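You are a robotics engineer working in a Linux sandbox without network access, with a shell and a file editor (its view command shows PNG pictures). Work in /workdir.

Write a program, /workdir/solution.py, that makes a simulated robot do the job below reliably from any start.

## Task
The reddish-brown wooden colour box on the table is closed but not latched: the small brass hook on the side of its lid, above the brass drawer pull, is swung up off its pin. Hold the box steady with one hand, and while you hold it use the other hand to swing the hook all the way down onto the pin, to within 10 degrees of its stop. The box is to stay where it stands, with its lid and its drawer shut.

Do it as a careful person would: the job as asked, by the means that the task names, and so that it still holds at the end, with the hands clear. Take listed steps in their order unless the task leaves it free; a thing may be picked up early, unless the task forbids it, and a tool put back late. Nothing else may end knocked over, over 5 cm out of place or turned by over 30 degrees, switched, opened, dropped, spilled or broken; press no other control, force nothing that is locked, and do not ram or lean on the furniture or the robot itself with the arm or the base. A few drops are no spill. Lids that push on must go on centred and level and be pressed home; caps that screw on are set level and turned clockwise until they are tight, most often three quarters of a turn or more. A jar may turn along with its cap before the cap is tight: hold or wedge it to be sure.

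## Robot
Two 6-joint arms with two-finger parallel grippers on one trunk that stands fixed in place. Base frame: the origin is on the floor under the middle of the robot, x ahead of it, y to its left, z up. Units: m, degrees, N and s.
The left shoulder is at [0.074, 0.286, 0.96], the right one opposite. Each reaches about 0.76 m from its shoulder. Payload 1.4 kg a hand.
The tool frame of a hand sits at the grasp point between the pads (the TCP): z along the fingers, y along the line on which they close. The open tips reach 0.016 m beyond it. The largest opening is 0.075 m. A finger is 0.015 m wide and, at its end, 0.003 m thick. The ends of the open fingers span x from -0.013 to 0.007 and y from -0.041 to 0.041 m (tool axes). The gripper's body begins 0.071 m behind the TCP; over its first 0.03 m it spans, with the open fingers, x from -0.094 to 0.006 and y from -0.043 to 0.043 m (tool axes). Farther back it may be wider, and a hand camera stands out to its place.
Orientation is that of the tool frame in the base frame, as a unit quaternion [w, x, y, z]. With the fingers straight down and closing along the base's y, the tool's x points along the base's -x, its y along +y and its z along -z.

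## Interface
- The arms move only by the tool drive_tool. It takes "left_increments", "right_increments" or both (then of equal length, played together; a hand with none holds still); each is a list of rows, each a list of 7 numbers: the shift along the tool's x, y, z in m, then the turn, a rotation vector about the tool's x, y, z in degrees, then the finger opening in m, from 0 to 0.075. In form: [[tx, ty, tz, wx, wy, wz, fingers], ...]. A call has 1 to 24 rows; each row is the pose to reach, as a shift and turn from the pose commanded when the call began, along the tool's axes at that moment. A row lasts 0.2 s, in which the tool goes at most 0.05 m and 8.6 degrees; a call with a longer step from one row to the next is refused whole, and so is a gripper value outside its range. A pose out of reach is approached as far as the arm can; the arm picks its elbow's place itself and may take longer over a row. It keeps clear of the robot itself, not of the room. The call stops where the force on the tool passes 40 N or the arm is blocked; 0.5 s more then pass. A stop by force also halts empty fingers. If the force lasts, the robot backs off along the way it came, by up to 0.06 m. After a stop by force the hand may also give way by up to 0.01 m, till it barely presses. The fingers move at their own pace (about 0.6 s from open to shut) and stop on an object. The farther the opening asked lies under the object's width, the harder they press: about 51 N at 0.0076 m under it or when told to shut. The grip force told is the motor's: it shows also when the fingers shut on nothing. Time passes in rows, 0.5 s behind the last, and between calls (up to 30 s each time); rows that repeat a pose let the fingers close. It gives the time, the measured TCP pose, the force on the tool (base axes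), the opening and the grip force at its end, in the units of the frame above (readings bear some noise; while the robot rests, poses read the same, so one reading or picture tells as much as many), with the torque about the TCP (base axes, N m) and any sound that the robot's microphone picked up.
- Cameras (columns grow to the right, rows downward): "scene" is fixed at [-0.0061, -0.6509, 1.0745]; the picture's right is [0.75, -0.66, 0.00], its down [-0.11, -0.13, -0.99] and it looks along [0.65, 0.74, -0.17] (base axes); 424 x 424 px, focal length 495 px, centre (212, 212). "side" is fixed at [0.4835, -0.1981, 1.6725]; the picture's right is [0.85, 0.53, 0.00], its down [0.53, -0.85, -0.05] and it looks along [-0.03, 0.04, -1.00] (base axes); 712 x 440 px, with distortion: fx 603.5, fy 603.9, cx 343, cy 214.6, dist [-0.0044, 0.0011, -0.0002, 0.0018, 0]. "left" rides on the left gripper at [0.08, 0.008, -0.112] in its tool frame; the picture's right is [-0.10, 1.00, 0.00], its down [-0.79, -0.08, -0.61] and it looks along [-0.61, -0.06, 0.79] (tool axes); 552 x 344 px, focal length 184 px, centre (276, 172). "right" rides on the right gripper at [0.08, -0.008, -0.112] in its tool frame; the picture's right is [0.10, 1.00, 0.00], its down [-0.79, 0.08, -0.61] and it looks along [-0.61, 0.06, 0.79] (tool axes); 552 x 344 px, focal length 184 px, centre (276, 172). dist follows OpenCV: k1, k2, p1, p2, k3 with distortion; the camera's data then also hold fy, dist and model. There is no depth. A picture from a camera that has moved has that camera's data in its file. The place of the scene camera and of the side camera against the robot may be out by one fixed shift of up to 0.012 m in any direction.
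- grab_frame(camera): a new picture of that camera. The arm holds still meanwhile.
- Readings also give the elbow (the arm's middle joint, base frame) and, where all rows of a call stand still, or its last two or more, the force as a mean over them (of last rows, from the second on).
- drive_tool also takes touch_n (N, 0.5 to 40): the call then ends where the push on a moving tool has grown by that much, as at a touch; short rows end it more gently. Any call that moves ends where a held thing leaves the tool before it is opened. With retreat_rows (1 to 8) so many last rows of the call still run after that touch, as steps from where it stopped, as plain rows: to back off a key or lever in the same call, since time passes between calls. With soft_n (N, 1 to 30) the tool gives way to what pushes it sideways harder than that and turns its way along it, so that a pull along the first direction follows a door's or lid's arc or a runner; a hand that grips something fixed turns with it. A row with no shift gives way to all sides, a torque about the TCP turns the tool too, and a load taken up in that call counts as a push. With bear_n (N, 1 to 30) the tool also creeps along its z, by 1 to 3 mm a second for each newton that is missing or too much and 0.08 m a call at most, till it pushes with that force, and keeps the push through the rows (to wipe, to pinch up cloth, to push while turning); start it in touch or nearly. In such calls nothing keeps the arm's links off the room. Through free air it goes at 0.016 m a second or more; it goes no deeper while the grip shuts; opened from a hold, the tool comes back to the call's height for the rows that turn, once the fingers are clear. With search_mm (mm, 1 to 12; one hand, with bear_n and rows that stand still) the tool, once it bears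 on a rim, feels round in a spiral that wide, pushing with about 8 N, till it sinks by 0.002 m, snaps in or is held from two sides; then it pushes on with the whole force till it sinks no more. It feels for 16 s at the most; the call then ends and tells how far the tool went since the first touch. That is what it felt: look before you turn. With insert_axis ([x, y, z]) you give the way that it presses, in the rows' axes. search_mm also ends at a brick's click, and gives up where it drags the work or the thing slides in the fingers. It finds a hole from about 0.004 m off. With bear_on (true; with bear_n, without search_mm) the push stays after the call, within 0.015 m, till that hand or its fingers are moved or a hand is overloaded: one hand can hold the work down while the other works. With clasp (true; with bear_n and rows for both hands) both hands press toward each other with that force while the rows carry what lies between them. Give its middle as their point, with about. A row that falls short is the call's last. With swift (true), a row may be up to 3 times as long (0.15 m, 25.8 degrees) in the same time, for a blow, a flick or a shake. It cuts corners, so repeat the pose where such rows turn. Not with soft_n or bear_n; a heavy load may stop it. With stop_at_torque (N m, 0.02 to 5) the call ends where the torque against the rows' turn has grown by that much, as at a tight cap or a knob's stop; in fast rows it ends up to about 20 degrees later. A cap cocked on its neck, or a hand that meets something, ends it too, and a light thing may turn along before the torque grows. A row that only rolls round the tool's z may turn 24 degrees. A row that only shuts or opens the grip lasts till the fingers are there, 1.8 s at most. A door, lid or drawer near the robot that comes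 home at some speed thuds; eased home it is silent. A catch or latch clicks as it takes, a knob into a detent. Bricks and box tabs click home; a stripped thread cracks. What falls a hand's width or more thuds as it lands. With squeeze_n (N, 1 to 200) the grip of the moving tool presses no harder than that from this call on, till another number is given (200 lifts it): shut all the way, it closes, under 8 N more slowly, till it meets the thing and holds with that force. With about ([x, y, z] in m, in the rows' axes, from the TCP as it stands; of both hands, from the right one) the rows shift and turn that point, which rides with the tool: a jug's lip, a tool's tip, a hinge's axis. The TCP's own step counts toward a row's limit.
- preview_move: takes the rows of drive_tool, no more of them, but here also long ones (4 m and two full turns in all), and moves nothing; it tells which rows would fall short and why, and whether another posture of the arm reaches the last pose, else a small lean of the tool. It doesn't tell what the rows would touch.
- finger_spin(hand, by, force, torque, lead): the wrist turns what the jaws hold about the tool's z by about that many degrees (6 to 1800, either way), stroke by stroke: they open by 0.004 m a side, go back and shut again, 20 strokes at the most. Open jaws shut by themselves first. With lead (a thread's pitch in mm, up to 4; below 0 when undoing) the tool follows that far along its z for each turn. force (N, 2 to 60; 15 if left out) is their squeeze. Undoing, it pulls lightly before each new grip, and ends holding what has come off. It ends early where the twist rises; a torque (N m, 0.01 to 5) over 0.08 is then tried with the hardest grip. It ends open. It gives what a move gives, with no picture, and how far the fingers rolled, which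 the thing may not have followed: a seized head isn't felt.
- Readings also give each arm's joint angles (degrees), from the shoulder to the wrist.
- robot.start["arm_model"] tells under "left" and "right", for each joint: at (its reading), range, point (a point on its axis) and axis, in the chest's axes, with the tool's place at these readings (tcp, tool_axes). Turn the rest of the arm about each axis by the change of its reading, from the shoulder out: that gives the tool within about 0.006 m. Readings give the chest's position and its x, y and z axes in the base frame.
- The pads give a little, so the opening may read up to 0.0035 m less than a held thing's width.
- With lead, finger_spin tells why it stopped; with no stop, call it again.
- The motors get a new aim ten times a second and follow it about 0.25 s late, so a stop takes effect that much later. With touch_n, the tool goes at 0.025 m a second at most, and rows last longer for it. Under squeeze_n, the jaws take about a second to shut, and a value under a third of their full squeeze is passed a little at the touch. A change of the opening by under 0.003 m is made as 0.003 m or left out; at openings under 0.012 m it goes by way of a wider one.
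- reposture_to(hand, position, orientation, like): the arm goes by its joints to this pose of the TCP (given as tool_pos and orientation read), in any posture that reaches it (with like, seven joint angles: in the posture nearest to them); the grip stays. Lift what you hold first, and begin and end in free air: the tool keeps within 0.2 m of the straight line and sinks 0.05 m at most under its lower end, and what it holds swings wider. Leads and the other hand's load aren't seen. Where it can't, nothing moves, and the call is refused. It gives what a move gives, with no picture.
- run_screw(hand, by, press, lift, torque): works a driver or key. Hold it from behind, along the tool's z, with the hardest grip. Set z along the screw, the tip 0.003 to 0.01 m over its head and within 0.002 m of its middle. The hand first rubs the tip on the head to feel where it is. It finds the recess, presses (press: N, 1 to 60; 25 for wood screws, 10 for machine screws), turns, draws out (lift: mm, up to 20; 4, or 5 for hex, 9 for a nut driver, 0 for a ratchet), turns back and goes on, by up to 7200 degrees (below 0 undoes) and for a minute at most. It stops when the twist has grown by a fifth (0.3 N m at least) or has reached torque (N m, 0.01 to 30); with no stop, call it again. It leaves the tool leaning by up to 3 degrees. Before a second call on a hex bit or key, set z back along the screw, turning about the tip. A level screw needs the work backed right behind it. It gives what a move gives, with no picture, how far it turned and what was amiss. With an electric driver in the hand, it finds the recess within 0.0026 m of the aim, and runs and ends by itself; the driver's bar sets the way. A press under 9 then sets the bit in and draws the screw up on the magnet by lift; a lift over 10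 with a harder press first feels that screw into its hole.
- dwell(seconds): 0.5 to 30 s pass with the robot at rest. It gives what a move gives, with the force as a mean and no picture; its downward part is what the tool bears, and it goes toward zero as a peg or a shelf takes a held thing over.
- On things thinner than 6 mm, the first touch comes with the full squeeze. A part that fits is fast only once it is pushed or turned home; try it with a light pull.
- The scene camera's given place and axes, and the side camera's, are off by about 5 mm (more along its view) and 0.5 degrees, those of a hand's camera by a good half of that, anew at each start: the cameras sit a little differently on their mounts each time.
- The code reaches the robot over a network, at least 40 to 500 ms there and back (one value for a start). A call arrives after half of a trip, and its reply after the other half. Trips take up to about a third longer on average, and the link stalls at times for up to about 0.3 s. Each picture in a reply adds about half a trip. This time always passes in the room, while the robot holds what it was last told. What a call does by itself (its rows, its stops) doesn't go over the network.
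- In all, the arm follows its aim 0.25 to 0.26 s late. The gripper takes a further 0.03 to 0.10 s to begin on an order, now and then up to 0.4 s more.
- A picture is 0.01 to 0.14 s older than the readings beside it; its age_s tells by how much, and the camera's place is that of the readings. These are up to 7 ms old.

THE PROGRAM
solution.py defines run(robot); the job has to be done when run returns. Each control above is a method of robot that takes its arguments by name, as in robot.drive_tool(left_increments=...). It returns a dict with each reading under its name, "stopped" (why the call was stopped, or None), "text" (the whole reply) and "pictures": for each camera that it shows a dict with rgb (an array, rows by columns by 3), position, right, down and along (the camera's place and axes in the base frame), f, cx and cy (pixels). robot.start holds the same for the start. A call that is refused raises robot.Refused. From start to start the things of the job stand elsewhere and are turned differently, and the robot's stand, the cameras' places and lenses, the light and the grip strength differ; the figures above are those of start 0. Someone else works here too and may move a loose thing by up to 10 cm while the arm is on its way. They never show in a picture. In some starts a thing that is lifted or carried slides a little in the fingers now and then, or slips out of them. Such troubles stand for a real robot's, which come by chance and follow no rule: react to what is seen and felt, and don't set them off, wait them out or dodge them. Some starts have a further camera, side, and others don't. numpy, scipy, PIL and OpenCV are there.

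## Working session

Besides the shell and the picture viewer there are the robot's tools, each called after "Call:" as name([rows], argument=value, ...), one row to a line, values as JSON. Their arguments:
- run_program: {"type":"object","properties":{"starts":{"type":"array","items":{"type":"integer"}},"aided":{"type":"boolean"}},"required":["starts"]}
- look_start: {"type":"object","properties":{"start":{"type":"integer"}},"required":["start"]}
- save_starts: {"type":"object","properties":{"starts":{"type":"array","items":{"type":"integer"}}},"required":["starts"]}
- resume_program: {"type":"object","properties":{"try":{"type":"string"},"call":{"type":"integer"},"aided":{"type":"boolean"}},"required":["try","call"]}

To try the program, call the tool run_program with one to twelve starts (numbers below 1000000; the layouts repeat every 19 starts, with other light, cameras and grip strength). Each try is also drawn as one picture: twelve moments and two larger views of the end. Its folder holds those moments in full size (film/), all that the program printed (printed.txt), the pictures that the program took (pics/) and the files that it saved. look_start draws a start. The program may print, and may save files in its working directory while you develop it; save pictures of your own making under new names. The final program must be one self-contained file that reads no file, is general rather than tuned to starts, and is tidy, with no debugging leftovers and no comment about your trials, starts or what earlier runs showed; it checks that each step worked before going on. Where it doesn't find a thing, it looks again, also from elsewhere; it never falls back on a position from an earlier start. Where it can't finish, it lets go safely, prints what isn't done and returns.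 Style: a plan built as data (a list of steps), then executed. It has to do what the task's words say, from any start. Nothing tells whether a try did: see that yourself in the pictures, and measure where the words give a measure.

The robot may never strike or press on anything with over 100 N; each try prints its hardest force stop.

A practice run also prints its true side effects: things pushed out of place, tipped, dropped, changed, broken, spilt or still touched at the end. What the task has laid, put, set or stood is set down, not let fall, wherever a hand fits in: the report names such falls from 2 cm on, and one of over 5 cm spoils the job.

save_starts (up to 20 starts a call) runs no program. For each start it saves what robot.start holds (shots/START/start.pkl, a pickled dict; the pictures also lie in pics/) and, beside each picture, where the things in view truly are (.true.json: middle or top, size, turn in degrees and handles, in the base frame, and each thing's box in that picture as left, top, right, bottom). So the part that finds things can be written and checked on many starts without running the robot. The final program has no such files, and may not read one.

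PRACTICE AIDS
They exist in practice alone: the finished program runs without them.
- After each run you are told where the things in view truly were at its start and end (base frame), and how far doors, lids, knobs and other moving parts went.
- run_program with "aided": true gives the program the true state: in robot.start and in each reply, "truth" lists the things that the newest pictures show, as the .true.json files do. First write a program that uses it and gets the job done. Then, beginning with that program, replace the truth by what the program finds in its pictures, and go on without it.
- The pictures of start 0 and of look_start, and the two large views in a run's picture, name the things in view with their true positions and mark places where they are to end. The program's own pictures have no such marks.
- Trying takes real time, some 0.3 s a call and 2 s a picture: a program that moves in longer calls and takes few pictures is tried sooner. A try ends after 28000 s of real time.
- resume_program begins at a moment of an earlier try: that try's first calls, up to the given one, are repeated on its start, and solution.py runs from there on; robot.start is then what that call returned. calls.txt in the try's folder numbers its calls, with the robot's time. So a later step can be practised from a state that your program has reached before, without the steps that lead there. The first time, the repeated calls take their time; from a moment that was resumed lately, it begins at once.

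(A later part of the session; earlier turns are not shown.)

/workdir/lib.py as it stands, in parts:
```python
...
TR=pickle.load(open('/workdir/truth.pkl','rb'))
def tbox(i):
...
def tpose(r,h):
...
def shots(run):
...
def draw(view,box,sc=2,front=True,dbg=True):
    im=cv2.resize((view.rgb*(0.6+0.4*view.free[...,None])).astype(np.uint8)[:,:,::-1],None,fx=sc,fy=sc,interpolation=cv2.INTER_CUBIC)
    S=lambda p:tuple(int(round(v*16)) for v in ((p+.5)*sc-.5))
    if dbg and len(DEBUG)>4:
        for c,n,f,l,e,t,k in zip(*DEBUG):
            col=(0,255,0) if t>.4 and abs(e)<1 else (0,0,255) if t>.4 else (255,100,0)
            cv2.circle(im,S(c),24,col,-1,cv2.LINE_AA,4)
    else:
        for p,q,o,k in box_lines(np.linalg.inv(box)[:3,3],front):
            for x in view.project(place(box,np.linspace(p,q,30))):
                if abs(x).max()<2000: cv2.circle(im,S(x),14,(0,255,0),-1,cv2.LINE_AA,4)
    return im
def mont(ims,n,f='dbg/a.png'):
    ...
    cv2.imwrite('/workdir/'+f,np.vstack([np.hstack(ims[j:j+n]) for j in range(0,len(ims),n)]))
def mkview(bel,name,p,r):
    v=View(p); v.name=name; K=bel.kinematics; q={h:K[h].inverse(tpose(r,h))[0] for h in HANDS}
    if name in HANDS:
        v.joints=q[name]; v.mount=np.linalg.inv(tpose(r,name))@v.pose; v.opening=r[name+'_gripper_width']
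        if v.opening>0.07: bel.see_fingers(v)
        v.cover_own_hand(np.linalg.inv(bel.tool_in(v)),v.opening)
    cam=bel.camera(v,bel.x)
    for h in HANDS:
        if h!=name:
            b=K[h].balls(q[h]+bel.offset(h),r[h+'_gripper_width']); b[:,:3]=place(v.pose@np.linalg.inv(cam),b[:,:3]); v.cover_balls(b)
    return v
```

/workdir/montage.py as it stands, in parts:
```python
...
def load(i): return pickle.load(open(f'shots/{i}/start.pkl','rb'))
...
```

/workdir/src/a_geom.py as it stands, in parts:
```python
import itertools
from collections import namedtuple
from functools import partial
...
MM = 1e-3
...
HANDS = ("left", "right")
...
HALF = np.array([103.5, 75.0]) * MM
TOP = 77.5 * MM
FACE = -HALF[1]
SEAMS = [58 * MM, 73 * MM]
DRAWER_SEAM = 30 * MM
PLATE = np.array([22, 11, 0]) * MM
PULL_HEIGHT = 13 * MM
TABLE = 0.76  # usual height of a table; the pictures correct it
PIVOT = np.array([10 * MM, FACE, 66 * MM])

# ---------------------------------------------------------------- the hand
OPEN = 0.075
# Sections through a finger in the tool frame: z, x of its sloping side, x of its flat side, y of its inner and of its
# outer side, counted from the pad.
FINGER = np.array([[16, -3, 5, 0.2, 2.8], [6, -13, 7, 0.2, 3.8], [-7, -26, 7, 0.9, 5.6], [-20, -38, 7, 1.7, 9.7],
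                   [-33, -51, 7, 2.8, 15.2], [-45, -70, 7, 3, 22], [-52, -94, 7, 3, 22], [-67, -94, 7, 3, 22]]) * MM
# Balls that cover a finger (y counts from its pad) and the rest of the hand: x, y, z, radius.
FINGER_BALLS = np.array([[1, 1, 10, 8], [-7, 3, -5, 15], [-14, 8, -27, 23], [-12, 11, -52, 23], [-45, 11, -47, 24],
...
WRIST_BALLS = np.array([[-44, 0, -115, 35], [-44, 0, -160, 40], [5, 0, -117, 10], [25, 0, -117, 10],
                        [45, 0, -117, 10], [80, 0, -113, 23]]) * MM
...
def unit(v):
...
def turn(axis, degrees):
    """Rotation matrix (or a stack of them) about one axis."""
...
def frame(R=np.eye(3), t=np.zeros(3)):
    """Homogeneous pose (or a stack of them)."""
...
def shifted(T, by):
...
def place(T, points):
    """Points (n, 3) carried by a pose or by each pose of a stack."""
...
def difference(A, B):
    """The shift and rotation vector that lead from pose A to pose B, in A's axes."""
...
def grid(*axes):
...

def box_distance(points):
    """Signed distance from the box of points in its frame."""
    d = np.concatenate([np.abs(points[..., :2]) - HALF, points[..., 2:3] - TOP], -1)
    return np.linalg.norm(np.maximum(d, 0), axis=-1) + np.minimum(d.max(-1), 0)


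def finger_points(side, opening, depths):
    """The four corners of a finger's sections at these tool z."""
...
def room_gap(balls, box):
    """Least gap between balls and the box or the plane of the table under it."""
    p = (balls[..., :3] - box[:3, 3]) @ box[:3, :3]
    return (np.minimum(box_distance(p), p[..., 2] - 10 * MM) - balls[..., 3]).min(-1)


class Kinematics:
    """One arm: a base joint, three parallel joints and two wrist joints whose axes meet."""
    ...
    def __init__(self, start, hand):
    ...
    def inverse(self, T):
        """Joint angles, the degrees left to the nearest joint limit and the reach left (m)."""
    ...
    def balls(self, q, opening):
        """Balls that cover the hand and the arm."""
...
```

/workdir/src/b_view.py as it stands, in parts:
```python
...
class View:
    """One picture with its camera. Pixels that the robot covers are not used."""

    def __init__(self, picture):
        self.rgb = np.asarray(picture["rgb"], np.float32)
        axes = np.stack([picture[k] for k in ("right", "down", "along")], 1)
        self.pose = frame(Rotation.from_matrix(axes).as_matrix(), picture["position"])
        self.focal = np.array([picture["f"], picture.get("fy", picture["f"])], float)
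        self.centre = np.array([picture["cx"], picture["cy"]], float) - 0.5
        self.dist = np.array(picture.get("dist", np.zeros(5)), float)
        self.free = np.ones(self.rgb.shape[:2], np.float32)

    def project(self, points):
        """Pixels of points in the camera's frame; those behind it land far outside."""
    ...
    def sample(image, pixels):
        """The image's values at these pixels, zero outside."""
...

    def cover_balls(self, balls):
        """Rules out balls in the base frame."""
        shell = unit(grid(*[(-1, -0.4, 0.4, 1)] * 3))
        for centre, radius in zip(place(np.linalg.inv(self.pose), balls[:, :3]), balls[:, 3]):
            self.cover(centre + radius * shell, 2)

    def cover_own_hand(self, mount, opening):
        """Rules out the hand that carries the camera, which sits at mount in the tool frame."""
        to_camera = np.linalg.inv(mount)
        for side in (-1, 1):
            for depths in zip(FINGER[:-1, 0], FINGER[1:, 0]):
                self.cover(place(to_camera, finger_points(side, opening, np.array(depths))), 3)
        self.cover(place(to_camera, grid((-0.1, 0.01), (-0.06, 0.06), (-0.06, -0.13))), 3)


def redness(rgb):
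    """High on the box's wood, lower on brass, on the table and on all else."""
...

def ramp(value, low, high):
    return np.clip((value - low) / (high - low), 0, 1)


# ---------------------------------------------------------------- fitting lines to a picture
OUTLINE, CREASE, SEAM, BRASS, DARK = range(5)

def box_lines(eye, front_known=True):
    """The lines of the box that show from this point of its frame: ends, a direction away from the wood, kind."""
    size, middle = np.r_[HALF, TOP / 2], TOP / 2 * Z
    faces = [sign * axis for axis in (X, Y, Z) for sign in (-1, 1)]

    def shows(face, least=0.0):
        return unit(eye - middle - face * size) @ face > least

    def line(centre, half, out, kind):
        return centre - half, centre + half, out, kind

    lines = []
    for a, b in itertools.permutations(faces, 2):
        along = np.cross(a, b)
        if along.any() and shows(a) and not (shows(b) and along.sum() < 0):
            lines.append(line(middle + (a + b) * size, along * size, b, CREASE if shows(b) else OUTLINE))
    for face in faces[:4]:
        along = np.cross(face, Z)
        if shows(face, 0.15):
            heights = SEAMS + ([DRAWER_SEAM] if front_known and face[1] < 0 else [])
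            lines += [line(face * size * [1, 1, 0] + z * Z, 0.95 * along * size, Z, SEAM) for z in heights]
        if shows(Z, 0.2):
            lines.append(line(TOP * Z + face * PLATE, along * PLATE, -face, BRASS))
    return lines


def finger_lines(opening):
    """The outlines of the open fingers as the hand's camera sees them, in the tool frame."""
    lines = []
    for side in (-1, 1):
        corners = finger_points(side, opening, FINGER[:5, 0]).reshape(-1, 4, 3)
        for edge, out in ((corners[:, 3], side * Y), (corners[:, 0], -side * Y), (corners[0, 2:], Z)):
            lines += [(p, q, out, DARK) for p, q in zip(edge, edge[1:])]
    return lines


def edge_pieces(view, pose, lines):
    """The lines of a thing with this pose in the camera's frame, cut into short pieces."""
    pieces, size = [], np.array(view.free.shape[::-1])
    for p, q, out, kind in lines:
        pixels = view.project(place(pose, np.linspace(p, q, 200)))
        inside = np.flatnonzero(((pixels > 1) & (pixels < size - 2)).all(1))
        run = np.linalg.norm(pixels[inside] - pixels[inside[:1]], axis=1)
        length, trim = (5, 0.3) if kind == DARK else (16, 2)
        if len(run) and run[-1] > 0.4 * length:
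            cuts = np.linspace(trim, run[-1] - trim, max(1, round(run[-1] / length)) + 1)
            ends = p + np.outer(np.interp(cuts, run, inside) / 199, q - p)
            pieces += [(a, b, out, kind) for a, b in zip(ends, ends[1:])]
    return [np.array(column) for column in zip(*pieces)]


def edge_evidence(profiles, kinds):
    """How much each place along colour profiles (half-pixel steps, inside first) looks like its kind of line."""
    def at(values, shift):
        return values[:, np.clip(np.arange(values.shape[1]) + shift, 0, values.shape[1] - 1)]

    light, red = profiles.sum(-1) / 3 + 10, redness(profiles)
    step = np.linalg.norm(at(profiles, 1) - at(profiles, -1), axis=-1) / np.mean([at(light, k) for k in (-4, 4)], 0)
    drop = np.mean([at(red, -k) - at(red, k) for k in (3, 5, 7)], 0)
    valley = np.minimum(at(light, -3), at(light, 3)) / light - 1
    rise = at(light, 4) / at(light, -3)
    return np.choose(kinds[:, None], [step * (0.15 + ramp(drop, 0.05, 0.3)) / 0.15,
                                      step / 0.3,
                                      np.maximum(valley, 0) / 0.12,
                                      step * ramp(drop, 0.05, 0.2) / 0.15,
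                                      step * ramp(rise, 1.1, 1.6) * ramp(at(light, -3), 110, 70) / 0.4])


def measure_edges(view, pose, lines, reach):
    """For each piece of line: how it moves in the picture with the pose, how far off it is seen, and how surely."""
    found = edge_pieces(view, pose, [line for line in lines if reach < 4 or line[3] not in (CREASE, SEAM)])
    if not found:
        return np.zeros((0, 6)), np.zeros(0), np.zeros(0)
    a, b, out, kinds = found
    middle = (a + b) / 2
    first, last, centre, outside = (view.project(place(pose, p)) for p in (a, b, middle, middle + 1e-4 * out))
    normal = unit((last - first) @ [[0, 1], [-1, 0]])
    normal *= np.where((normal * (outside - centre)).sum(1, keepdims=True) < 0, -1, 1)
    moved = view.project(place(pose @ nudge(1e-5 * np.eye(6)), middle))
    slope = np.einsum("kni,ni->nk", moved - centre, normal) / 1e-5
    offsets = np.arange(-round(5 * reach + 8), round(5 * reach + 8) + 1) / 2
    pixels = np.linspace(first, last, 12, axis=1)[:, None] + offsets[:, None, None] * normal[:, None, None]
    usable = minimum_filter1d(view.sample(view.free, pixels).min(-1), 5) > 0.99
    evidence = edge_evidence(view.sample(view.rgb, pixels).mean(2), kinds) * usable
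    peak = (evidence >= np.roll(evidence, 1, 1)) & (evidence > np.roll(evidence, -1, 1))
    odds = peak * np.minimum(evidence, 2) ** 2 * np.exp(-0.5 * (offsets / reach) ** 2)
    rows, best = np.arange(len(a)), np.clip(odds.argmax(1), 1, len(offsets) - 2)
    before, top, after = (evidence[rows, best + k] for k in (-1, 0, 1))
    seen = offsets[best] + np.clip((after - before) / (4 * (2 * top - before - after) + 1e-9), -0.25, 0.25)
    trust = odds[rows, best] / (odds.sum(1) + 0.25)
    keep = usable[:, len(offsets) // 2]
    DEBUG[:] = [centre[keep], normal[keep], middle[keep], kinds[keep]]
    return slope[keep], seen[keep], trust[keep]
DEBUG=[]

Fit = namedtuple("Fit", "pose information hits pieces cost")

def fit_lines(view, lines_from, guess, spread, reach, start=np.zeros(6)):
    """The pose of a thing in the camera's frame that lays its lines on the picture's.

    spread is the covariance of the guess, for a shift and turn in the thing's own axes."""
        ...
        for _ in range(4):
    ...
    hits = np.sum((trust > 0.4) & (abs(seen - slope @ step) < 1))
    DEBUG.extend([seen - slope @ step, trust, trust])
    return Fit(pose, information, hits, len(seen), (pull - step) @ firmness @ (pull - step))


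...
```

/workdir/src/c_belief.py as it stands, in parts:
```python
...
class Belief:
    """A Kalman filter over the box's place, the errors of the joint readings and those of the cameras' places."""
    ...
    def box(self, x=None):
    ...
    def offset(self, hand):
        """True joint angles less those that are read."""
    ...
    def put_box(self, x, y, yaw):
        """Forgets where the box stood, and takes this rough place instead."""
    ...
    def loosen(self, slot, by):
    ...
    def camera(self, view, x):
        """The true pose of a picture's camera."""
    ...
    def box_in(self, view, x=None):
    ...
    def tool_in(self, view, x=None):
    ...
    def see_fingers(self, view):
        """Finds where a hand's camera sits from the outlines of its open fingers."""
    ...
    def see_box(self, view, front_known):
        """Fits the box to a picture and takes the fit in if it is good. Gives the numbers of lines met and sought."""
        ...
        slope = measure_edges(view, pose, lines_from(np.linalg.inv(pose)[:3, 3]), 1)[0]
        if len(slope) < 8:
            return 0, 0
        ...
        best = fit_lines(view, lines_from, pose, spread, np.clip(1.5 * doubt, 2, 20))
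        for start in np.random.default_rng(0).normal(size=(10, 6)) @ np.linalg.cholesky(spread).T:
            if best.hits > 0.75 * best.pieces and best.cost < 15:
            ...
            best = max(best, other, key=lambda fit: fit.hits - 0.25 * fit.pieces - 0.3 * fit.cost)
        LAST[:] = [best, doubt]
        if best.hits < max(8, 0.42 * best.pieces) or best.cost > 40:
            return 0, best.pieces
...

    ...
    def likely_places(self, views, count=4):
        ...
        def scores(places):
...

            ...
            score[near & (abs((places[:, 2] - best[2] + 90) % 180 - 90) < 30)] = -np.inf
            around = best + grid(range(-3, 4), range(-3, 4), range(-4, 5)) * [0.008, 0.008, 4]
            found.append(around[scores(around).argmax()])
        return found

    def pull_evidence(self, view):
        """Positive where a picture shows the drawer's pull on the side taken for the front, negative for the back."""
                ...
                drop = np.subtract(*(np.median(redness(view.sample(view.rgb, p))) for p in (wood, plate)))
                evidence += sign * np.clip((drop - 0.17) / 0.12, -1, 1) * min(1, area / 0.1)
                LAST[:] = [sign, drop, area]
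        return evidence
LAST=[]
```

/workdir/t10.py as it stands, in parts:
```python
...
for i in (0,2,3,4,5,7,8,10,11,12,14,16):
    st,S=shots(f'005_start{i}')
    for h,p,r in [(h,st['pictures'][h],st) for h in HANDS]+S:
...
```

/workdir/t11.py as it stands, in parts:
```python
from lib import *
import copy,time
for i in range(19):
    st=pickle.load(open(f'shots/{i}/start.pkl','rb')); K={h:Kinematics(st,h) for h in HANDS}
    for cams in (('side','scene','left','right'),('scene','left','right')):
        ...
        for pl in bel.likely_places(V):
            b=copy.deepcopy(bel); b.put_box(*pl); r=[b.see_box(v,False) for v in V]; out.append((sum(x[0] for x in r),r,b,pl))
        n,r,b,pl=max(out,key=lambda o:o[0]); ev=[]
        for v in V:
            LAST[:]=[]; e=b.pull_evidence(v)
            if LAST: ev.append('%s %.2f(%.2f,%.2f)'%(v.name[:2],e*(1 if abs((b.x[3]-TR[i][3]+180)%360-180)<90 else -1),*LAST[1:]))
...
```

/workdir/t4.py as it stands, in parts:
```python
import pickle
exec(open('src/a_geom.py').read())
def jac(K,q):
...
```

```bash
cd /workdir; python - <<'E'
s=open('src/b_view.py').read()
i=s.index('def box_lines'); j=s.index('def finger_lines')
s=s[:i]+'''def box_lines(eye, front_known=True):
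    """The lines of the box that show from this point of its frame: ends, a direction away from the wood, kind."""
    size, middle = np.r_[HALF, TOP / 2], TOP / 2 * Z
    faces = np.array([X, Y, -X, -Y, Z, -Z])
    facing = np.sum(unit(eye - middle - faces * size) * faces, 1)

    def line(centre, half, out, kind):
        return centre - half, centre + half, out, kind

    lines = []
    for i, j in itertools.permutations(range(6), 2):
        if facing[i] > 0 and faces[i] @ faces[j] == 0 and not (facing[j] > 0 and j < i):
            corner, kind = faces[i] + faces[j], CREASE if facing[j] > 0 else OUTLINE
            lines.append(line(middle + corner * size, (1 - abs(corner)) * size, faces[j], kind))
    for i, face in enumerate(faces[:4]):
        along = faces[(i + 1) % 4]
        if facing[i] > 0.15:
            heights = SEAMS + ([DRAWER_SEAM] if front_known and face[1] < 0 else [])
            lines += [line(face * size + z * Z, 0.95 * along * size, Z, SEAM) for z in heights]
        if facing[4] > 0.2:
            lines.append(line(TOP * Z + face * PLATE, along * PLATE, -face, BRASS))
    return lines


'''+s[j:]
i=s.index('def edge_pieces'); j=s.index('def edge_evidence')
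s=s[:i]+'''def edge_pieces(view, pose, lines):
    """The lines of a thing with this pose in the camera's frame, cut into short pieces."""
    share = np.linspace(0, 1, 100)
    ends = np.array([line[:2] for line in lines]).reshape(-1, 2, 3)
    pixels = view.project(place(pose, np.c_[1 - share, share] @ ends))
    inside = ((pixels > 1) & (pixels < np.array(view.free.shape[::-1]) - 2)).all(-1)
    pieces = []
    for (p, q, out, kind), path, seen in zip(lines, pixels, inside):
        run = np.hypot(*(path[seen] - path[seen][:1]).T)
        length, trim = (5, 0.3) if kind == DARK else (16, 2)
        if len(run) and run[-1] > 0.4 * length:
            count = max(1, round(run[-1] / length))
            cuts = trim + np.arange(count + 1) * (run[-1] - 2 * trim) / count
            points = p + np.interp(cuts, run, share[seen])[:, None] * (q - p)
            pieces += [(a, b, out, kind) for a, b in zip(points, points[1:])]
    return [np.array(column) for column in zip(*pieces)]


'''+s[j:]
s=s.replace("pixels = np.linspace(first, last, 12, axis=1)[:, None] + offsets[:, None, None] * normal[:, None, None]","pixels = (np.linspace(first, last, 8)[:, :, None] + offsets[:, None] * normal[:, None]).astype(np.float32)")
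s=s.replace("view.sample(view.free, pixels).min(-1), 5)","view.sample(view.free, pixels).min(0), 5)").replace("view.sample(view.rgb, pixels).mean(2)","view.sample(view.rgb, pixels).mean(0)")
open('src/b_view.py','w').write(s)
s=open('src/c_belief.py').read()
s=s.replace("if len(slope) < 8:","if len(slope) < 16:").replace("size=(10, 6)","size=(8 if doubt > 2 else 0, 6)")
s=s.replace("(drop - 0.17) / 0.12","(drop - 0.11) / 0.08")
s=s.replace('''            around = best + grid(range(-3, 4), range(-3, 4), range(-4, 5)) * [0.008, 0.008, 4]
            found.append(around[scores(around).argmax()])''','''            for yaw in (0, 90):
                around = best + [0, 0, yaw] + grid(range(-4, 5), range(-4, 5), range(-4, 5)) * [0.01, 0.01, 5]
                found.append(around[scores(around).argmax()])''').replace("count=4","count=3")
open('src/c_belief.py','w').write(s)
s=open('t11.py').read()
s=s.replace("r=[b.see_box(v,False) for v in V]; out.append((sum(x[0] for x in r),r,b,pl))","r=[b.see_box(v,False) for v in V]; out.append((sum(x[0]-0.4*x[1] for x in r),r,b,pl))\n            if sum(x[0] for x in r)>0.7*sum(x[1] for x in r)+5: break").replace("for v in V:\n            LAST","for v in [v for v,x in zip(V,r) if x[0]>20]:\n            LAST")
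open('t11.py','w').write(s)
E
python t11.py | awk '{print}' | cut -c1-150
```

```text
0 4 [58] 46/47 53/55 0/0 0/0 [10.  4. -1.] -0.1 ['sc 1.00(0.37,0.38)'] 3.0s
0 3 [29] 51/55 0/0 0/0 [11.  5.  2.] -0.7 ['sc 1.00(0.36,0.38)'] 2.0s
1 4 [42] 28/30 51/62 0/0 0/0 [ 8. -5. -6.] -0.2 [] 3.0s
1 3 [0, -9, -9, 0, -24, 26] 51/62 0/0 0/0 [ 26. -19.  -2.] -0.4 [] 5.2s
2 4 [70] 42/46 77/79 9/19 0/0 [ 4.  2. -1.] -0.4 ['sc 1.00(0.26,0.25)'] 3.3s
2 3 [47] 77/79 10/19 0/0 [ 5. -8.  2.] -0.3 ['sc 1.00(0.26,0.25)'] 2.2s
3 4 [62] 52/65 74/93 0/0 0/0 [ 7.  0. -5.] -0.3 ['sc 1.00(0.22,0.31)'] 2.5s
3 3 [37] 75/93 0/0 0/0 [13.  1. -3.] -0.2 ['sc 1.00(0.22,0.31)'] 1.6s
4 4 [46] 46/52 46/61 0/0 0/0 [ 6.  6. -5.] -0.1 ['sc 1.00(0.28,0.26)'] 2.4s
4 3 [21, -24, 21, -24, 2, 21] 46/61 0/0 0/0 [-0.  6. -4.] -0.2 ['sc 1.00(0.28,0.26)'] 3.2s
5 4 [43] 47/61 40/48 0/0 0/0 [8. 1. 0.] -0.2 [] 2.4s
5 3 [20] 40/48 0/0 0/0 [4. 4. 2.] 0.1 [] 1.8s
6 4 [51] 47/48 43/49 0/0 0/0 [ 9.  4. -3.] 0.0 [] 2.5s
6 3 [22] 42/49 0/0 0/0 [16. -6.  2.] 0.0 [] 1.6s
7 4 [64] 38/38 77/88 0/0 0/0 [-9. -1. -2.] 0.0 ['sc 1.00(0.20,0.42)'] 2.5s
7 3 [41] 77/88 0/0 0/0 [-11.   3.  -1.] 0.1 ['sc 1.00(0.20,0.42)'] 1.9s
8 4 [49] 45/61 54/62 0/0 0/0 [-5.  0.  1.] -0.3 ['si 1.00(0.23,0.14)'] 3.5s
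8 3 [28] 53/62 0/0 0/0 [-9. -5.  2.] -0.1 [] 1.9s
9 4 [40, -6, -42, 40, -6, 40] 39/54 51/69 0/0 0/0 [ 7. -8. -2.] -0.4 ['sc 1.00(0.30,0.28)'] 11.5s
9 3 [23, -30, -32, 23, -34, 23] 51/69 0/0 0/0 [ -4. -16.  -2.] -0.3 ['sc 1.00(0.30,0.28)'] 8.1s
10 4 [59] 50/71 67/86 14/21 0/0 [7. 9. 2.] 0.5 ['sc 1.00(0.21,0.23)'] 4.6s
10 3 [38] 67/86 14/21 0/0 [6. 8. 4.] 0.6 ['sc 1.00(0.20,0.23)'] 2.8s
11 4 [57] 48/50 55/70 0/0 12/23 [ 8. -5. -2.] 0.2 [] 3.5s
11 3 [30, -44, -42, 30, 29, -42] 55/70 0/0 13/24 [7. 1. 2.] 0.2 [] 7.7s
12 4 [73] 53/59 76/81 0/0 0/0 [-9.  0. -3.] -0.1 ['sc 1.00(0.43,0.47)'] 2.8s
12 3 [43] 76/81 0/0 0/0 [-12. -16.  -1.] 0.5 ['sc 1.00(0.42,0.47)'] 2.4s
13 4 [45, 0, 45, -51, 45, -5] 43/67 59/74 0/0 0/0 [-1. -5.  2.] -0.1 [] 8.7s
13 3 [30] 60/74 0/0 0/0 [-2. -3.  1.] -0.4 [] 1.8s
14 4 [54] 46/60 67/87 0/0 0/0 [ 1. -6.  2.] 0.2 ['sc 1.00(0.32,0.53)'] 2.4s
14 3 [32] 67/87 0/0 0/0 [ 2. -9.  2.] 0.3 ['sc 1.00(0.32,0.53)'] 1.2s
15 4 [46] 39/39 44/52 0/0 0/0 [ 3.  8. -0.] 0.1 ['sc 1.00(0.33,0.19)'] 2.0s
15 3 [23] 44/52 0/0 0/0 [12. 10.  2.] -0.2 ['sc 1.00(0.33,0.19)'] 1.3s
16 4 [68] 50/67 78/81 0/0 0/0 [ 8. -7. -2.] -0.4 ['sc 1.00(0.31,0.27)'] 3.1s
16 3 [44] 77/81 0/0 0/0 [-5. -1. -1.] -0.9 ['sc 1.00(0.31,0.27)'] 1.5s
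17 4 [42] 50/52 34/51 0/0 0/0 [11. -1. -3.] -0.2 ['sc 1.00(0.35,0.23)'] 3.0s
17 3 [13, -28, -26, 13, 13, -26] 34/51 0/0 0/0 [  3. -11.   1.] -0.3 ['sc 1.00(0.35,0.23)'] 5.4s
18 4 [39, -56, 39, -56, 39, -50] 46/62 39/57 0/0 10/21 [ 0. -3. -1.] -0.1 [] 9.7s
18 3 [18, -34, -34, 17, -32, 19] 40/57 0/0 10/20 [-5. -3.  1.] 0.0 [] 9.2s
```

```bash
cd /workdir
cat > t12.py <<'E'
from lib import *
def orient(roll, lean, tilt):
    return turn(-Y, tilt) @ turn(X, lean) @ np.array([[0, 1, 0], [1, 0, 0], [0, 0, -1.]]) @ turn(Z, roll)
SHUT=-0.0026
DEPTHS=np.r_[np.arange(16,-10,-2.),np.arange(-10,-68,-4.)]*MM
BODY=grid((-94,-69,-44,-19,7),(-43,-21,0,21,43),(-67,-84,-101))*MM
def postures():
    G=grid(range(-180,180,10),(-3,0,3,6,10,15,22,30,38,46,54),range(-80,81,10)); R=orient(*G.T); out=[]
    for op,side in ((SHUT,0),(OPEN,-1),(OPEN,1)):
        f=[finger_points(s,op,DEPTHS) for s in ((side,-side) if side else (1,-1))]
        tips=f[0][:4] if side else np.vstack([f[0][:4],f[1][:4]])
        tip=tips.mean(0); depth=(place(frame(R),tips-tip)[...,1]).max(1)
        pts=np.vstack(f+[BODY]); need=np.minimum(0.03*np.linalg.norm(pts-tip,axis=1),0.006); ok=np.ones(len(G),bool)
        T0=frame(R,PIVOT-np.outer(depth+0.0015,Y)-R@tip)
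        for u,v in ((-15,8),(-15,-25),(-4,-25)):
            T=shifted(T0,np.array([u,0,v])*MM); P=place(T,pts)
            ok&=(box_distance(P)-need).min(1)>0; ok&=P[...,2].min(1)>0.018
            ok&=(np.maximum(abs(P-[0,FACE,0.013])-[0.013,0.012,0.008],0)**2).sum(-1).min(1)>0.005**2
            w=place(T,WRIST_BALLS[:,:3]); ok&=((np.minimum(box_distance(w),w[...,2]-0.012)-WRIST_BALLS[:,3]).min(1)>0.005)
        out+=[(op,side,g,t,tip) for g,t in zip(G[ok],T0[ok])]
    return out
def caps(a,b,r,n): return np.c_[np.linspace(a,b,n),np.full(n,r)]
HOOK=np.vstack([caps((-4,-2,-0.5),(-17.5,-2,-2),1.1,10),caps((-17.5,-2,-2),(-22,-6,1.7),1.5,6),caps((-17.5,-2,-2),(-16.6,-2,-7.8),1,4)])*MM
ANG=np.arange(0,81,2.); HK=PIVOT+place(frame(turn(-Y,80-ANG)),HOOK[:,:3])
STAT=np.array([[0,-2.3,0,2.6],[1.5,-2,-16,2.2]])*MM
def dist(P,op,side):
    z=P[...,2]; far,near,inner,outer=(np.interp(-z,-FINGER[:,0],FINGER[:,k]) for k in (1,2,3,4))
    y=P[...,1]*side if side else abs(P[...,1])
    d=np.stack([z-0.016,(far-P[...,0])*0.71,P[...,0]-near,(y-op/2-outer)*0.97,(op/2+inner-y) if side else -1+0*y],-1)
    return np.linalg.norm(np.maximum(d,0),axis=-1)
US=np.arange(-26,9,1.); VS=np.arange(-34,12,1.)
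def table(c,w):
    op,side,g,T,tip=c; D=grid(US,[-w],VS).reshape(len(US),len(VS),3)*MM
    rel=lambda P:(P[None,None]-D.reshape(len(US),len(VS),*[1]*(P.ndim-1),3)-T[:3,3])@T[:3,:3]
    return (dist(rel(HK),op,side)<HOOK[:,3]).any(-1),(dist(rel(PIVOT+STAT[:,:3]),op,side)<STAT[:,3]-0.0004).any(-1)
def run(tab,u,v):
    B,S=tab; a=len(ANG)-1; iu=int(u-US[0]); iv=int(v-VS[0])
    for i,j in [(iu,j) for j in range(len(VS)-1,iv-1,-1)]+[(i,iv) for i in range(iu,len(US))]:
        if S[i,j]: return ANG[a] if j==iv else 99
        k=a
        while k>0 and B[i,j,k]: k-=1
        if a-k>8: return ANG[a]
        a=k
        if a==0: return 0
    return ANG[a]
if __name__=='__main__':
    C=postures(); print(len(C)); pickle.dump(C,open('dbg/post.pkl','wb'))
    Ts=np.array([c[3] for c in C])
    for i in range(19):
        st=pickle.load(open(f'shots/{i}/start.pkl','rb')); s=''
        for h in HANDS:
            K=Kinematics(st,h); sp=re=np.inf
            for d in ([-4,0,-25],[-15,0,-25],[-15,0,8],[-15,-6,20]):
                q,a,b=K.inverse(tbox(i)@shifted(Ts,np.array(d)*MM)); sp=np.minimum(sp,a); re=np.minimum(re,b)
            ok=(sp>6)&(re>0.01); sides=np.array([c[1] for c in C])
            s+=f' {h}: '+str([int((ok&(sides==k)).sum()) for k in (0,-1,1)])
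            if i in (3,7,11,12,14) and ok.any():
                for k in np.argsort(-np.where(ok,np.minimum(sp,15)+np.minimum(re*1e3,30)+np.array([c[2][1] for c in C])/3,-99))[:3]: s+=f'\n      {C[k][1]} {C[k][2]} {sp[k]:.0f} {re[k]*1e3:.0f}'
        print(i,s)
E
python t12.py
```

```text
3040
0  left: [106, 149, 17] right: [800, 431, 280]
1  left: [19, 46, 4] right: [586, 345, 221]
2  left: [426, 342, 91] right: [746, 400, 314]
3  left: [0, 0, 0] right: [24, 58, 1]
      -1 [-20.  22.  80.] 40 31
      -1 [-60.  22.  70.] 47 37
      -1 [-40.  22.  80.] 44 42
4  left: [0, 0, 0] right: [533, 374, 160]
5  left: [367, 202, 142] right: [533, 203, 320]
6  left: [90, 123, 18] right: [797, 422, 297]
7  left: [0, 0, 0] right: [0, 0, 0]
8  left: [304, 211, 106] right: [757, 296, 422]
9  left: [607, 357, 226] right: [719, 229, 435]
10  left: [58, 101, 0] right: [363, 290, 106]
11  left: [0, 0, 0] right: [0, 0, 0]
12  left: [0, 0, 0] right: [268, 271, 51]
      0 [-170.   54.   40.] 33 61
      1 [170.  54.  80.] 17 132
      1 [170.  54.  40.] 15 46
13  left: [81, 128, 5] right: [771, 458, 242]
14  left: [385, 73, 339]
      0 [-180.   54.  -40.] 15 106
      1 [ 90.  54. -40.] 29 65
      0 [-180.   54.  -50.] 17 138 right: [0, 0, 0]
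15  left: [350, 301, 92] right: [800, 361, 357]
16  left: [801, 358, 372] right: [278, 73, 247]
17  left: [1, 17, 0] right: [794, 453, 256]
18  left: [687, 365, 282] right: [618, 188, 407]
```

```bash
cd /workdir; cat > t13.py <<'E'
from t12 import *
rng=np.random.default_rng(0)
def ev(i,K,G,op,side,w=0.0015):
    R=orient(*G.T)
    f=[finger_points(s,op,DEPTHS) for s in ((side,-side) if side else (1,-1))]
    tips=f[0][:4] if side else np.vstack([f[0][:4],f[1][:4]])
    tip=tips.mean(0); depth=(place(frame(R),tips-tip)[...,1]).max(1)
    T0=frame(R,PIVOT-np.outer(depth+w,Y)-R@tip); sp=re=np.inf
    for d in ([-6,0,-22],[-14,0,-22],[-14,0,8]):
        q,a,b=K.inverse(tbox(i)@shifted(T0,np.array(d)*MM)); sp=np.minimum(sp,a); re=np.minimum(re,b)
    ok=np.flatnonzero((sp>0)&(re>0)); pts=np.vstack(f+[BODY]); L=np.linalg.norm(pts-tip,axis=1); ang=tb=wb=np.inf
    for u,v in ((-14,8),(-14,-22),(-6,-22)):
        T=shifted(T0[ok],np.array([u,0,v])*MM); P=place(T,pts)
        ang=np.minimum(ang,np.degrees(box_distance(P)/np.maximum(L,0.005)).min(1)); tb=np.minimum(tb,P[...,2].min(1))
        ww=place(T,WRIST_BALLS[:,:3]); wb=np.minimum(wb,(box_distance(ww)-WRIST_BALLS[:,3]).min(1)); tb=np.minimum(tb,(ww[...,2]-WRIST_BALLS[:,3]).min(1))
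    return np.c_[G[ok],sp[ok],re[ok]*1e3,ang,wb*1e3,tb*1e3]
for i in (7,11,3):
    st=pickle.load(open(f'shots/{i}/start.pkl','rb'))
    for h in HANDS:
        K=Kinematics(st,h)
        for op,side in ((SHUT,0),(0.04,-1),(OPEN,-1),(OPEN,1)):
            G=rng.uniform([-180,-15,-110],[180,45,110],(150000,3)); A=ev(i,K,G,op,side)
            if not len(A): continue
            sc=np.min(A[:,3:]/[6,10,2,5,18],1); 
            for k in np.argsort(-sc)[:2]:
                if sc[k]>-0.5: print(i,h,op,side,A[k].round(1),sc[k].round(2))
E
python t13.py; python - <<'E'
import pickle
st=pickle.load(open('/workdir/shots/7/start.pkl','rb')); print(st['arm_model']['right']['range'])
E
```

```text
7 right -0.0026 0 [ 1.3  1.9 82.1 16.   0.4 -0.9 -0.5 10.3] -0.46
7 right 0.04 -1 [-20.5   3.3  76.9  26.9   4.5   1.    1.2  37.2] 0.25
7 right 0.04 -1 [-12.7   4.1  84.2  21.5   1.9   0.7   3.   29. ] 0.19
7 right 0.075 -1 [-52.4   3.1  66.7  38.2  13.7   3.7   7.1  38.1] 1.37
7 right 0.075 -1 [-51.2   2.7  65.4  35.4  11.    3.5   5.5  40.5] 1.1
11 right -0.0026 0 [-9.3  4.3 84.6  6.8  4.6  0.6  4.6  8.6] 0.3
11 right -0.0026 0 [-7.7  5.3 87.5  4.4  4.6  1.6  5.6  4.2] 0.23
11 right 0.04 -1 [-5.2  4.7 88.   4.9 12.8  1.6  4.1 25. ] 0.81
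11 right 0.04 -1 [-6.   4.7 87.6  5.  13.1  1.7  4.  25.5] 0.8
11 right 0.075 -1 [-50.8   4.6  67.3  22.8  15.9   3.5   8.2  39.4] 1.59
11 right 0.075 -1 [-53.    3.6  64.3  26.2  18.8   4.6   7.2  40.5] 1.44
3 right -0.0026 0 [-5.2 10.4 57.3 41.8 24.7  6.1 16.7 42.6] 2.37
3 right -0.0026 0 [-8.6 11.4 59.7 43.3 26.9  6.7 11.9 42.6] 2.37
3 right 0.04 -1 [-5.4 12.3 64.6 40.5 28.3  6.  20.6 42.8] 2.38
3 right 0.04 -1 [-6.1 15.1 67.5 41.  27.6  7.2 17.8 42.8] 2.38
3 right 0.075 -1 [-4.7 10.  65.1 39.2 28.4  6.2 32.7 42.8] 2.38
3 right 0.075 -1 [-4.1  9.3 68.6 37.6 37.5  5.6 27.  42.8] 2.38
3 right 0.075 1 [-101.2   15.7   60.2   28.8    5.7    1.4   62.2   14.8] 0.57
3 right 0.075 1 [-100.7   17.1   61.8   31.     7.3    2.6   62.2   10. ] 0.55
[[-148.0, 173.0], [-88.0, 118.0], [0.0, 0.0], [2.0, 175.0], [-88.0, 88.0], [2.0, 178.0], [-118.0, 118.0]]
```

```bash
cd /workdir; cat > t14.py <<'E'
from t12 import *
def cand(op,side,g):
    R=orient(*g); f=[finger_points(s,op,DEPTHS) for s in ((side,-side) if side else (1,-1))]
    tips=f[0][:4] if side else np.vstack([f[0][:4],f[1][:4]]); tip=tips.mean(0); depth=((tips-tip)@R.T)[:,1].max()
    return (op,side,g,frame(R,PIVOT-(depth+0.0015)*Y-R@tip),tip)
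ims=[]
for op,side,g in [(SHUT,0,(90,40,20)),(SHUT,0,(90,30,0)),(SHUT,0,(90,40,40)),(SHUT,0,(90,40,-30)),(SHUT,0,(-90,40,20)),(SHUT,0,(-90,40,-30)),(SHUT,0,(0,25,20)),(SHUT,0,(45,30,30)),(SHUT,0,(-45,30,30)),(SHUT,0,(-5,10,58)),(OPEN,-1,(-52,3,66)),(OPEN,-1,(-5,10,65))]:
    c=cand(op,side,g); row=[]
    for w in (-0.0014,0,0.0015,0.003):
        tab=table(c,w*1e3); M=np.array([[run(tab,u,v) for u in US[:-6]] for v in VS[::-1][10:]])
        im=np.where((M<=4)[...,None],[80,200,80],np.where((M<=10)[...,None],[80,220,220],np.where((M>90)[...,None],[0,0,160],[60,60,60]))).astype(np.uint8)
        im=cv2.resize(im,None,fx=5,fy=5,interpolation=0)
        for u in (-20,-10,0):
            for v in (0,-10,-20,-30): cv2.circle(im,(int((u-US[0]+.5)*5),int((VS[-11]-v+.5)*5)),2,(255,255,255),-1)
        row.append(np.pad(im,((16,2),(2,2),(0,0))))
    im=np.hstack(row); cv2.putText(im,str((side,g)),(0,12),0,.5,(255,255,255)); ims.append(np.pad(im,((0,0),(0,14),(0,0))))
mont(ims,3)
E
python t14.py
```

```text
(no output)
```

View /workdir/dbg/a.png

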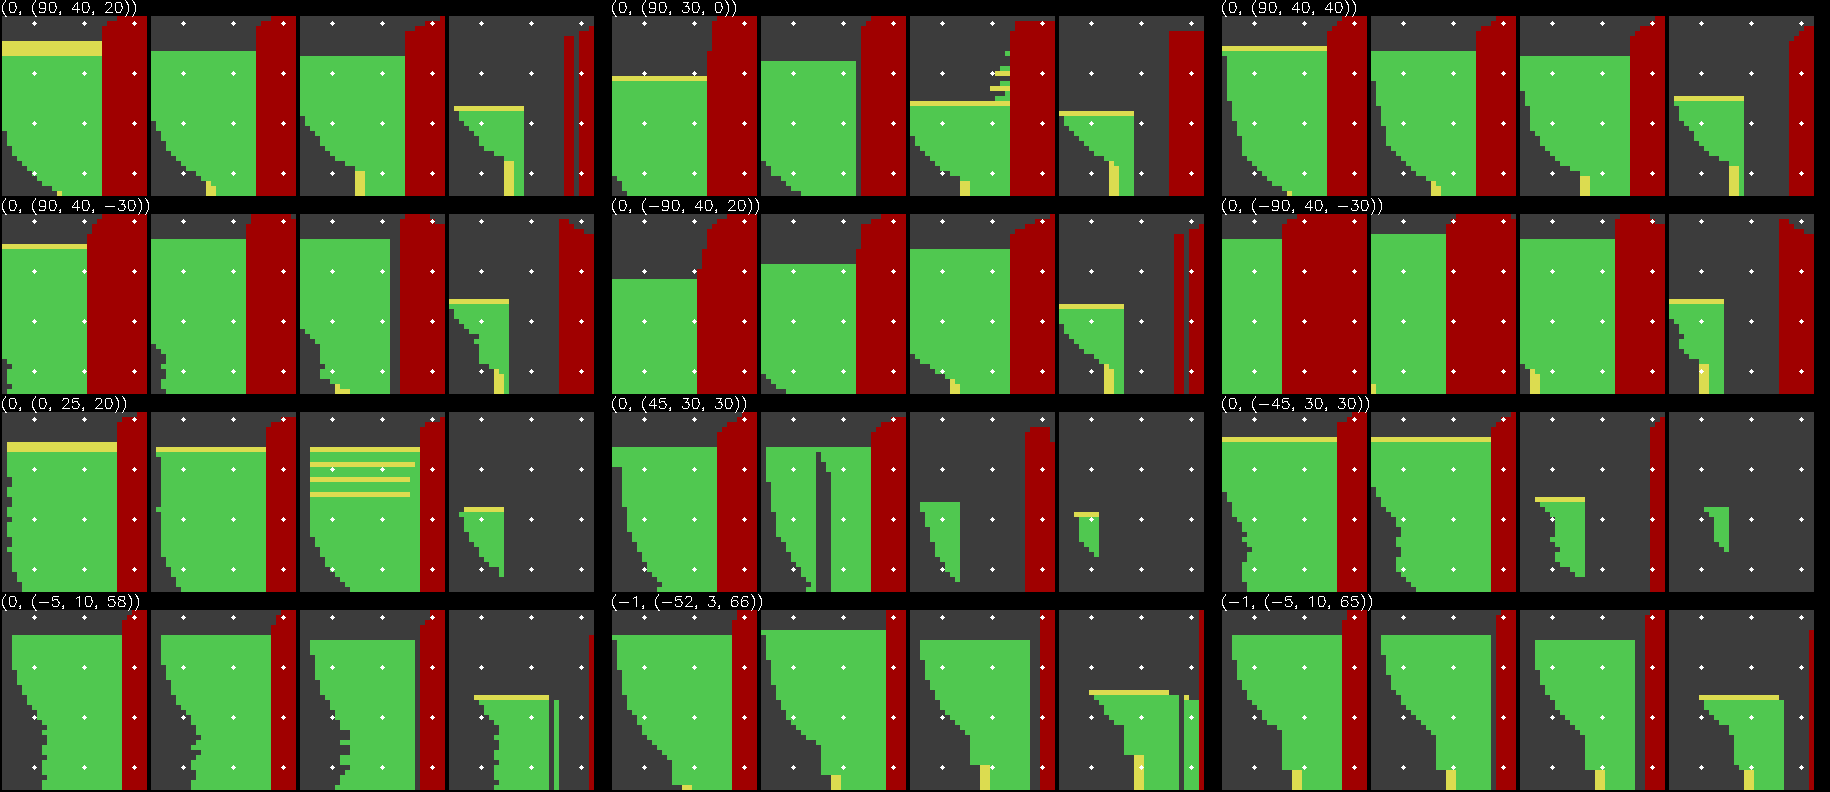

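```bash
cd /workdir; python - <<'E'
import re
s=open('src/b_view.py').read()
s=s.replace("    DEBUG[:] = [centre[keep], normal[keep], middle[keep], kinds[keep]]\n","").replace("DEBUG=[]\n\n","\n\n").replace("    DEBUG.extend([seen - slope @ step, trust, trust])\n","")
s=s.replace('''    def __init__(self, picture):
        self.rgb''','''    def __init__(self, name, picture):
        self.name, self.rgb''').replace('''self.name, self.rgb = np.asarray''','''self.name, self.rgb = name, np.asarray''')
s=s.replace('''        self.free = np.ones(self.rgb.shape[:2], np.float32)
''','''        self.free = np.ones(self.rgb.shape[:2], np.float32)
        self.joints = self.mount = self.opening = None  # of the hand that carries the camera, as read
''')
s=s.replace('''        """Rules out balls in the base frame."""''','''        """Rules out balls, for a camera with this pose in their frame."""''').replace("def cover_balls(self, balls):","def cover_balls(self, pose, balls):").replace("place(np.linalg.inv(self.pose), balls[:, :3])","place(np.linalg.inv(pose), balls[:, :3])")
s=s.replace('''    def cover_own_hand(self, mount, opening):
        """Rules out the hand that carries the camera, which sits at mount in the tool frame."""
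        to_camera = np.linalg.inv(mount)
''','''    def cover_own_hand(self, tool):
        """Rules out the hand that carries the camera; tool is its pose in the camera's frame."""
''').replace("place(to_camera, finger_points(side, opening,","place(tool, finger_points(side, self.opening,").replace("place(to_camera, grid","place(tool, grid")
open('src/b_view.py','w').write(s)
s=open('src/c_belief.py').read()
s=s.replace("        LAST[:] = [best, doubt]\n","").replace("                LAST[:] = [sign, drop, area]\n","").replace("LAST=[]\n","")
s+='''
    def hook_angle(self, view):
        """The hook's angle from its stop and how clearly the picture shows it there (0 if not at all)."""
        pose, angles = self.box_in(view), np.arange(-6, 96)
        red = redness(view.rgb)
        around = view.project(place(pose, PIVOT + grid(range(-28, 12, 2), [0], range(-26, 9, 2)) * MM))
        if view.sample(view.free, around).min() < 0.99:
            return None, 0.0
        brass = np.clip(np.median(view.sample(red, around)) - red, -0.1, 0.3).astype(np.float32)
        shifts = grid(*[np.arange(-3, 3.1, 0.5)] * 2)

        def contrast(on, beside):
            inner, outer = (view.sample(brass, view.project(place(pose, p))[..., None, :] + shifts)
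                            for p in (on, beside))
            return inner.mean(-2) - outer.mean(-2)

        ring = turn(Y, np.arange(0, 360, 45)) @ X
        studs = contrast(*(np.vstack([PIVOT + stud[:3] + (k * stud[3] + more) * ring for stud in STUDS])
                           for k, more in ((0.5, 0), (1, 0.002))))
        flanks = np.vstack([HOOK[:, :3] + side * HOOK_FLANK for side in (-1, 1)])
        swung = frame(turn(Y, angles), PIVOT)
        hook = contrast(place(swung, HOOK[:, :3]), place(swung, flanks))
        k, shift = np.unravel_index((hook + studs).argmax(), hook.shape)
        rival = hook[abs(angles - angles[k]) > 20, shift].max()
        return angles[k], max(0.0, min(hook[k, shift] - rival, 2 * studs[shift]))
'''
open('src/c_belief.py','w').write(s)
s=open('src/a_geom.py').read()
s=s.replace('''PIVOT = np.array([10 * MM, FACE, 66 * MM])
''','''PIVOT = np.array([10 * MM, FACE, 66 * MM])
# Balls (x, y, z, radius) from the pivot: the hook at its stop, as shank and thumb tab; its boss and the pin.
HOOK = np.vstack([np.linspace((-0.3, -2, -4.5, 1.1), (-1.0, -2, -17.6, 1.1), 8),
                  np.linspace((-2.2, -3, -18.6, 1.5), (-5.5, -6, -21.5, 1.5), 4)]) * MM
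HOOK_FLANK = np.array([[3.2, 0, 0]] * 8 + [[2.4, 0, -2.7]] * 4) * MM
STUDS = np.array([[0, -4.4, 0, 2.6], [1.5, -3.8, -16.5, 2.2]]) * MM
''')
s=s.replace('''OPEN = 0.075
''','''OPEN = 0.075
SHUT = -0.0026  # shut pads squash each other
''')
s=s.replace('''# Balls that cover a finger''','''# Points on the gripper's body.
BODY = np.array(list(itertools.product((-94, -69, -44, -19, 7), (-43, -21, 0, 21, 43), (-67, -84, -101)))) * MM
# Balls that cover a finger''')
s=s.replace('''    """Least gap between balls and the box or the plane of the table under it."""
    p = (balls[..., :3] - box[:3, 3]) @ box[:3, :3]
    return (np.minimum(box_distance(p), p[..., 2] - 10 * MM) - balls[..., 3]).min(-1)''','''    """Least gap between balls and the box, the table, or low things that may lie farther off on it."""
    p = (balls[..., :3] - box[:3, 3]) @ box[:3, :3]
    distance = box_distance(p)
    return (np.minimum(distance, p[..., 2] - 0.04 * ramp(distance, 0.08, 0.2)) - balls[..., 3]).min(-1)''')
s=s.replace('''def box_distance''','''def ramp(value, low, high):
    return np.clip((value - low) / (high - low), 0, 1)


def box_distance''')
s=s.replace("import itertools\n","import copy\nimport itertools\n")
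open('src/a_geom.py','w').write(s)
s=open('src/b_view.py').read()
s=s.replace('''def ramp(value, low, high):
    return np.clip((value - low) / (high - low), 0, 1)


''','')
open('src/b_view.py','w').write(s)
s=open('lib.py').read()
i=s.index('def mkview')
s=s[:i]+'''def mkview(bel,name,p,r):
    v=View(name,p); K=bel.kinematics; q={h:K[h].inverse(tpose(r,h))[0] for h in HANDS}
    if name in HANDS:
        v.joints=q[name]; v.mount=np.linalg.inv(tpose(r,name))@v.pose; v.opening=r[name+'_gripper_width']
        if v.opening>0.07: bel.see_fingers(v)
        v.cover_own_hand(bel.tool_in(v))
    for h in HANDS:
        if h!=name: v.cover_balls(bel.camera(v,bel.x),K[h].balls(q[h]+bel.offset(h),r[h+'_gripper_width']))
    return v
'''
s=s.replace("if dbg and len(DEBUG)>4:","if False:")
open('lib.py','w').write(s)
E
cat > t15.py <<'E'
from lib import *
import time
ims=[]
for i in (0,2,3,4,5,7,8,10,11,12,14,16):
    st,S=shots(f'005_start{i}'); K={h:Kinematics(st,h) for h in HANDS}; b=Belief(K); b.put_box(TR[i][0]+.005,TR[i][1]-.005,TR[i][3]+2)
    V=[mkview(b,n,st['pictures'][n],st) for n in ('side','scene','left','right')]; [b.see_box(v,True) for v in V]; s=f'{i}:'; q={h:K[h].inverse(tpose(st,h))[0] for h in HANDS}
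    for k,(h,p,r) in enumerate(S):
        if h=='scene': continue
        qn=K[h].inverse(tpose(r,h))[0]; b.loosen(b.JOINTS[h],0.15+0.008*np.linalg.norm(qn-q[h])*np.array([.3,.5,.5,1,1,1])); q[h]=qn
        v=mkview(b,h,p,r); tip=lambda:place(np.linalg.inv(b.box_in(v))@b.tool_in(v),np.array([[0,0,.016]]))[0]; t0=tip(); B0=b.box_in(v); res=b.see_box(v,True)
        s+=' | %d/%d %.1fmm %.1fd'%(*res,np.linalg.norm(tip()-t0)*1e3,np.degrees(np.linalg.norm(difference(B0,b.box_in(v))[3:])))
        if k<2: s+=' p%.1f'%b.pull_evidence(v)
        if k>=2:
            a,c=b.hook_angle(v)
            if a is not None: s+=' H%d(%.2f)'%(a,c)
    print(s); print('      ',b.offset(h))
E
python t15.py
```

```text
0: | 55/56 12.3mm 4.1d p0.0 | 77/85 12.2mm 2.0d p1.0 | 112/120 3.1mm 0.6d H80(0.18) | 51/65 1.5mm 0.6d H67(0.11) | 55/73 1.6mm 0.2d H75(0.15) | 46/71 0.9mm 0.1dTraceback (most recent call last):
  File "/workdir/t15.py", line 16, in <module>
    print(s); print('      ',b.offset(h))
                             ~~~~~~~~^^^
  File "<string>", line 395, in offset
KeyError: 'scene'
```

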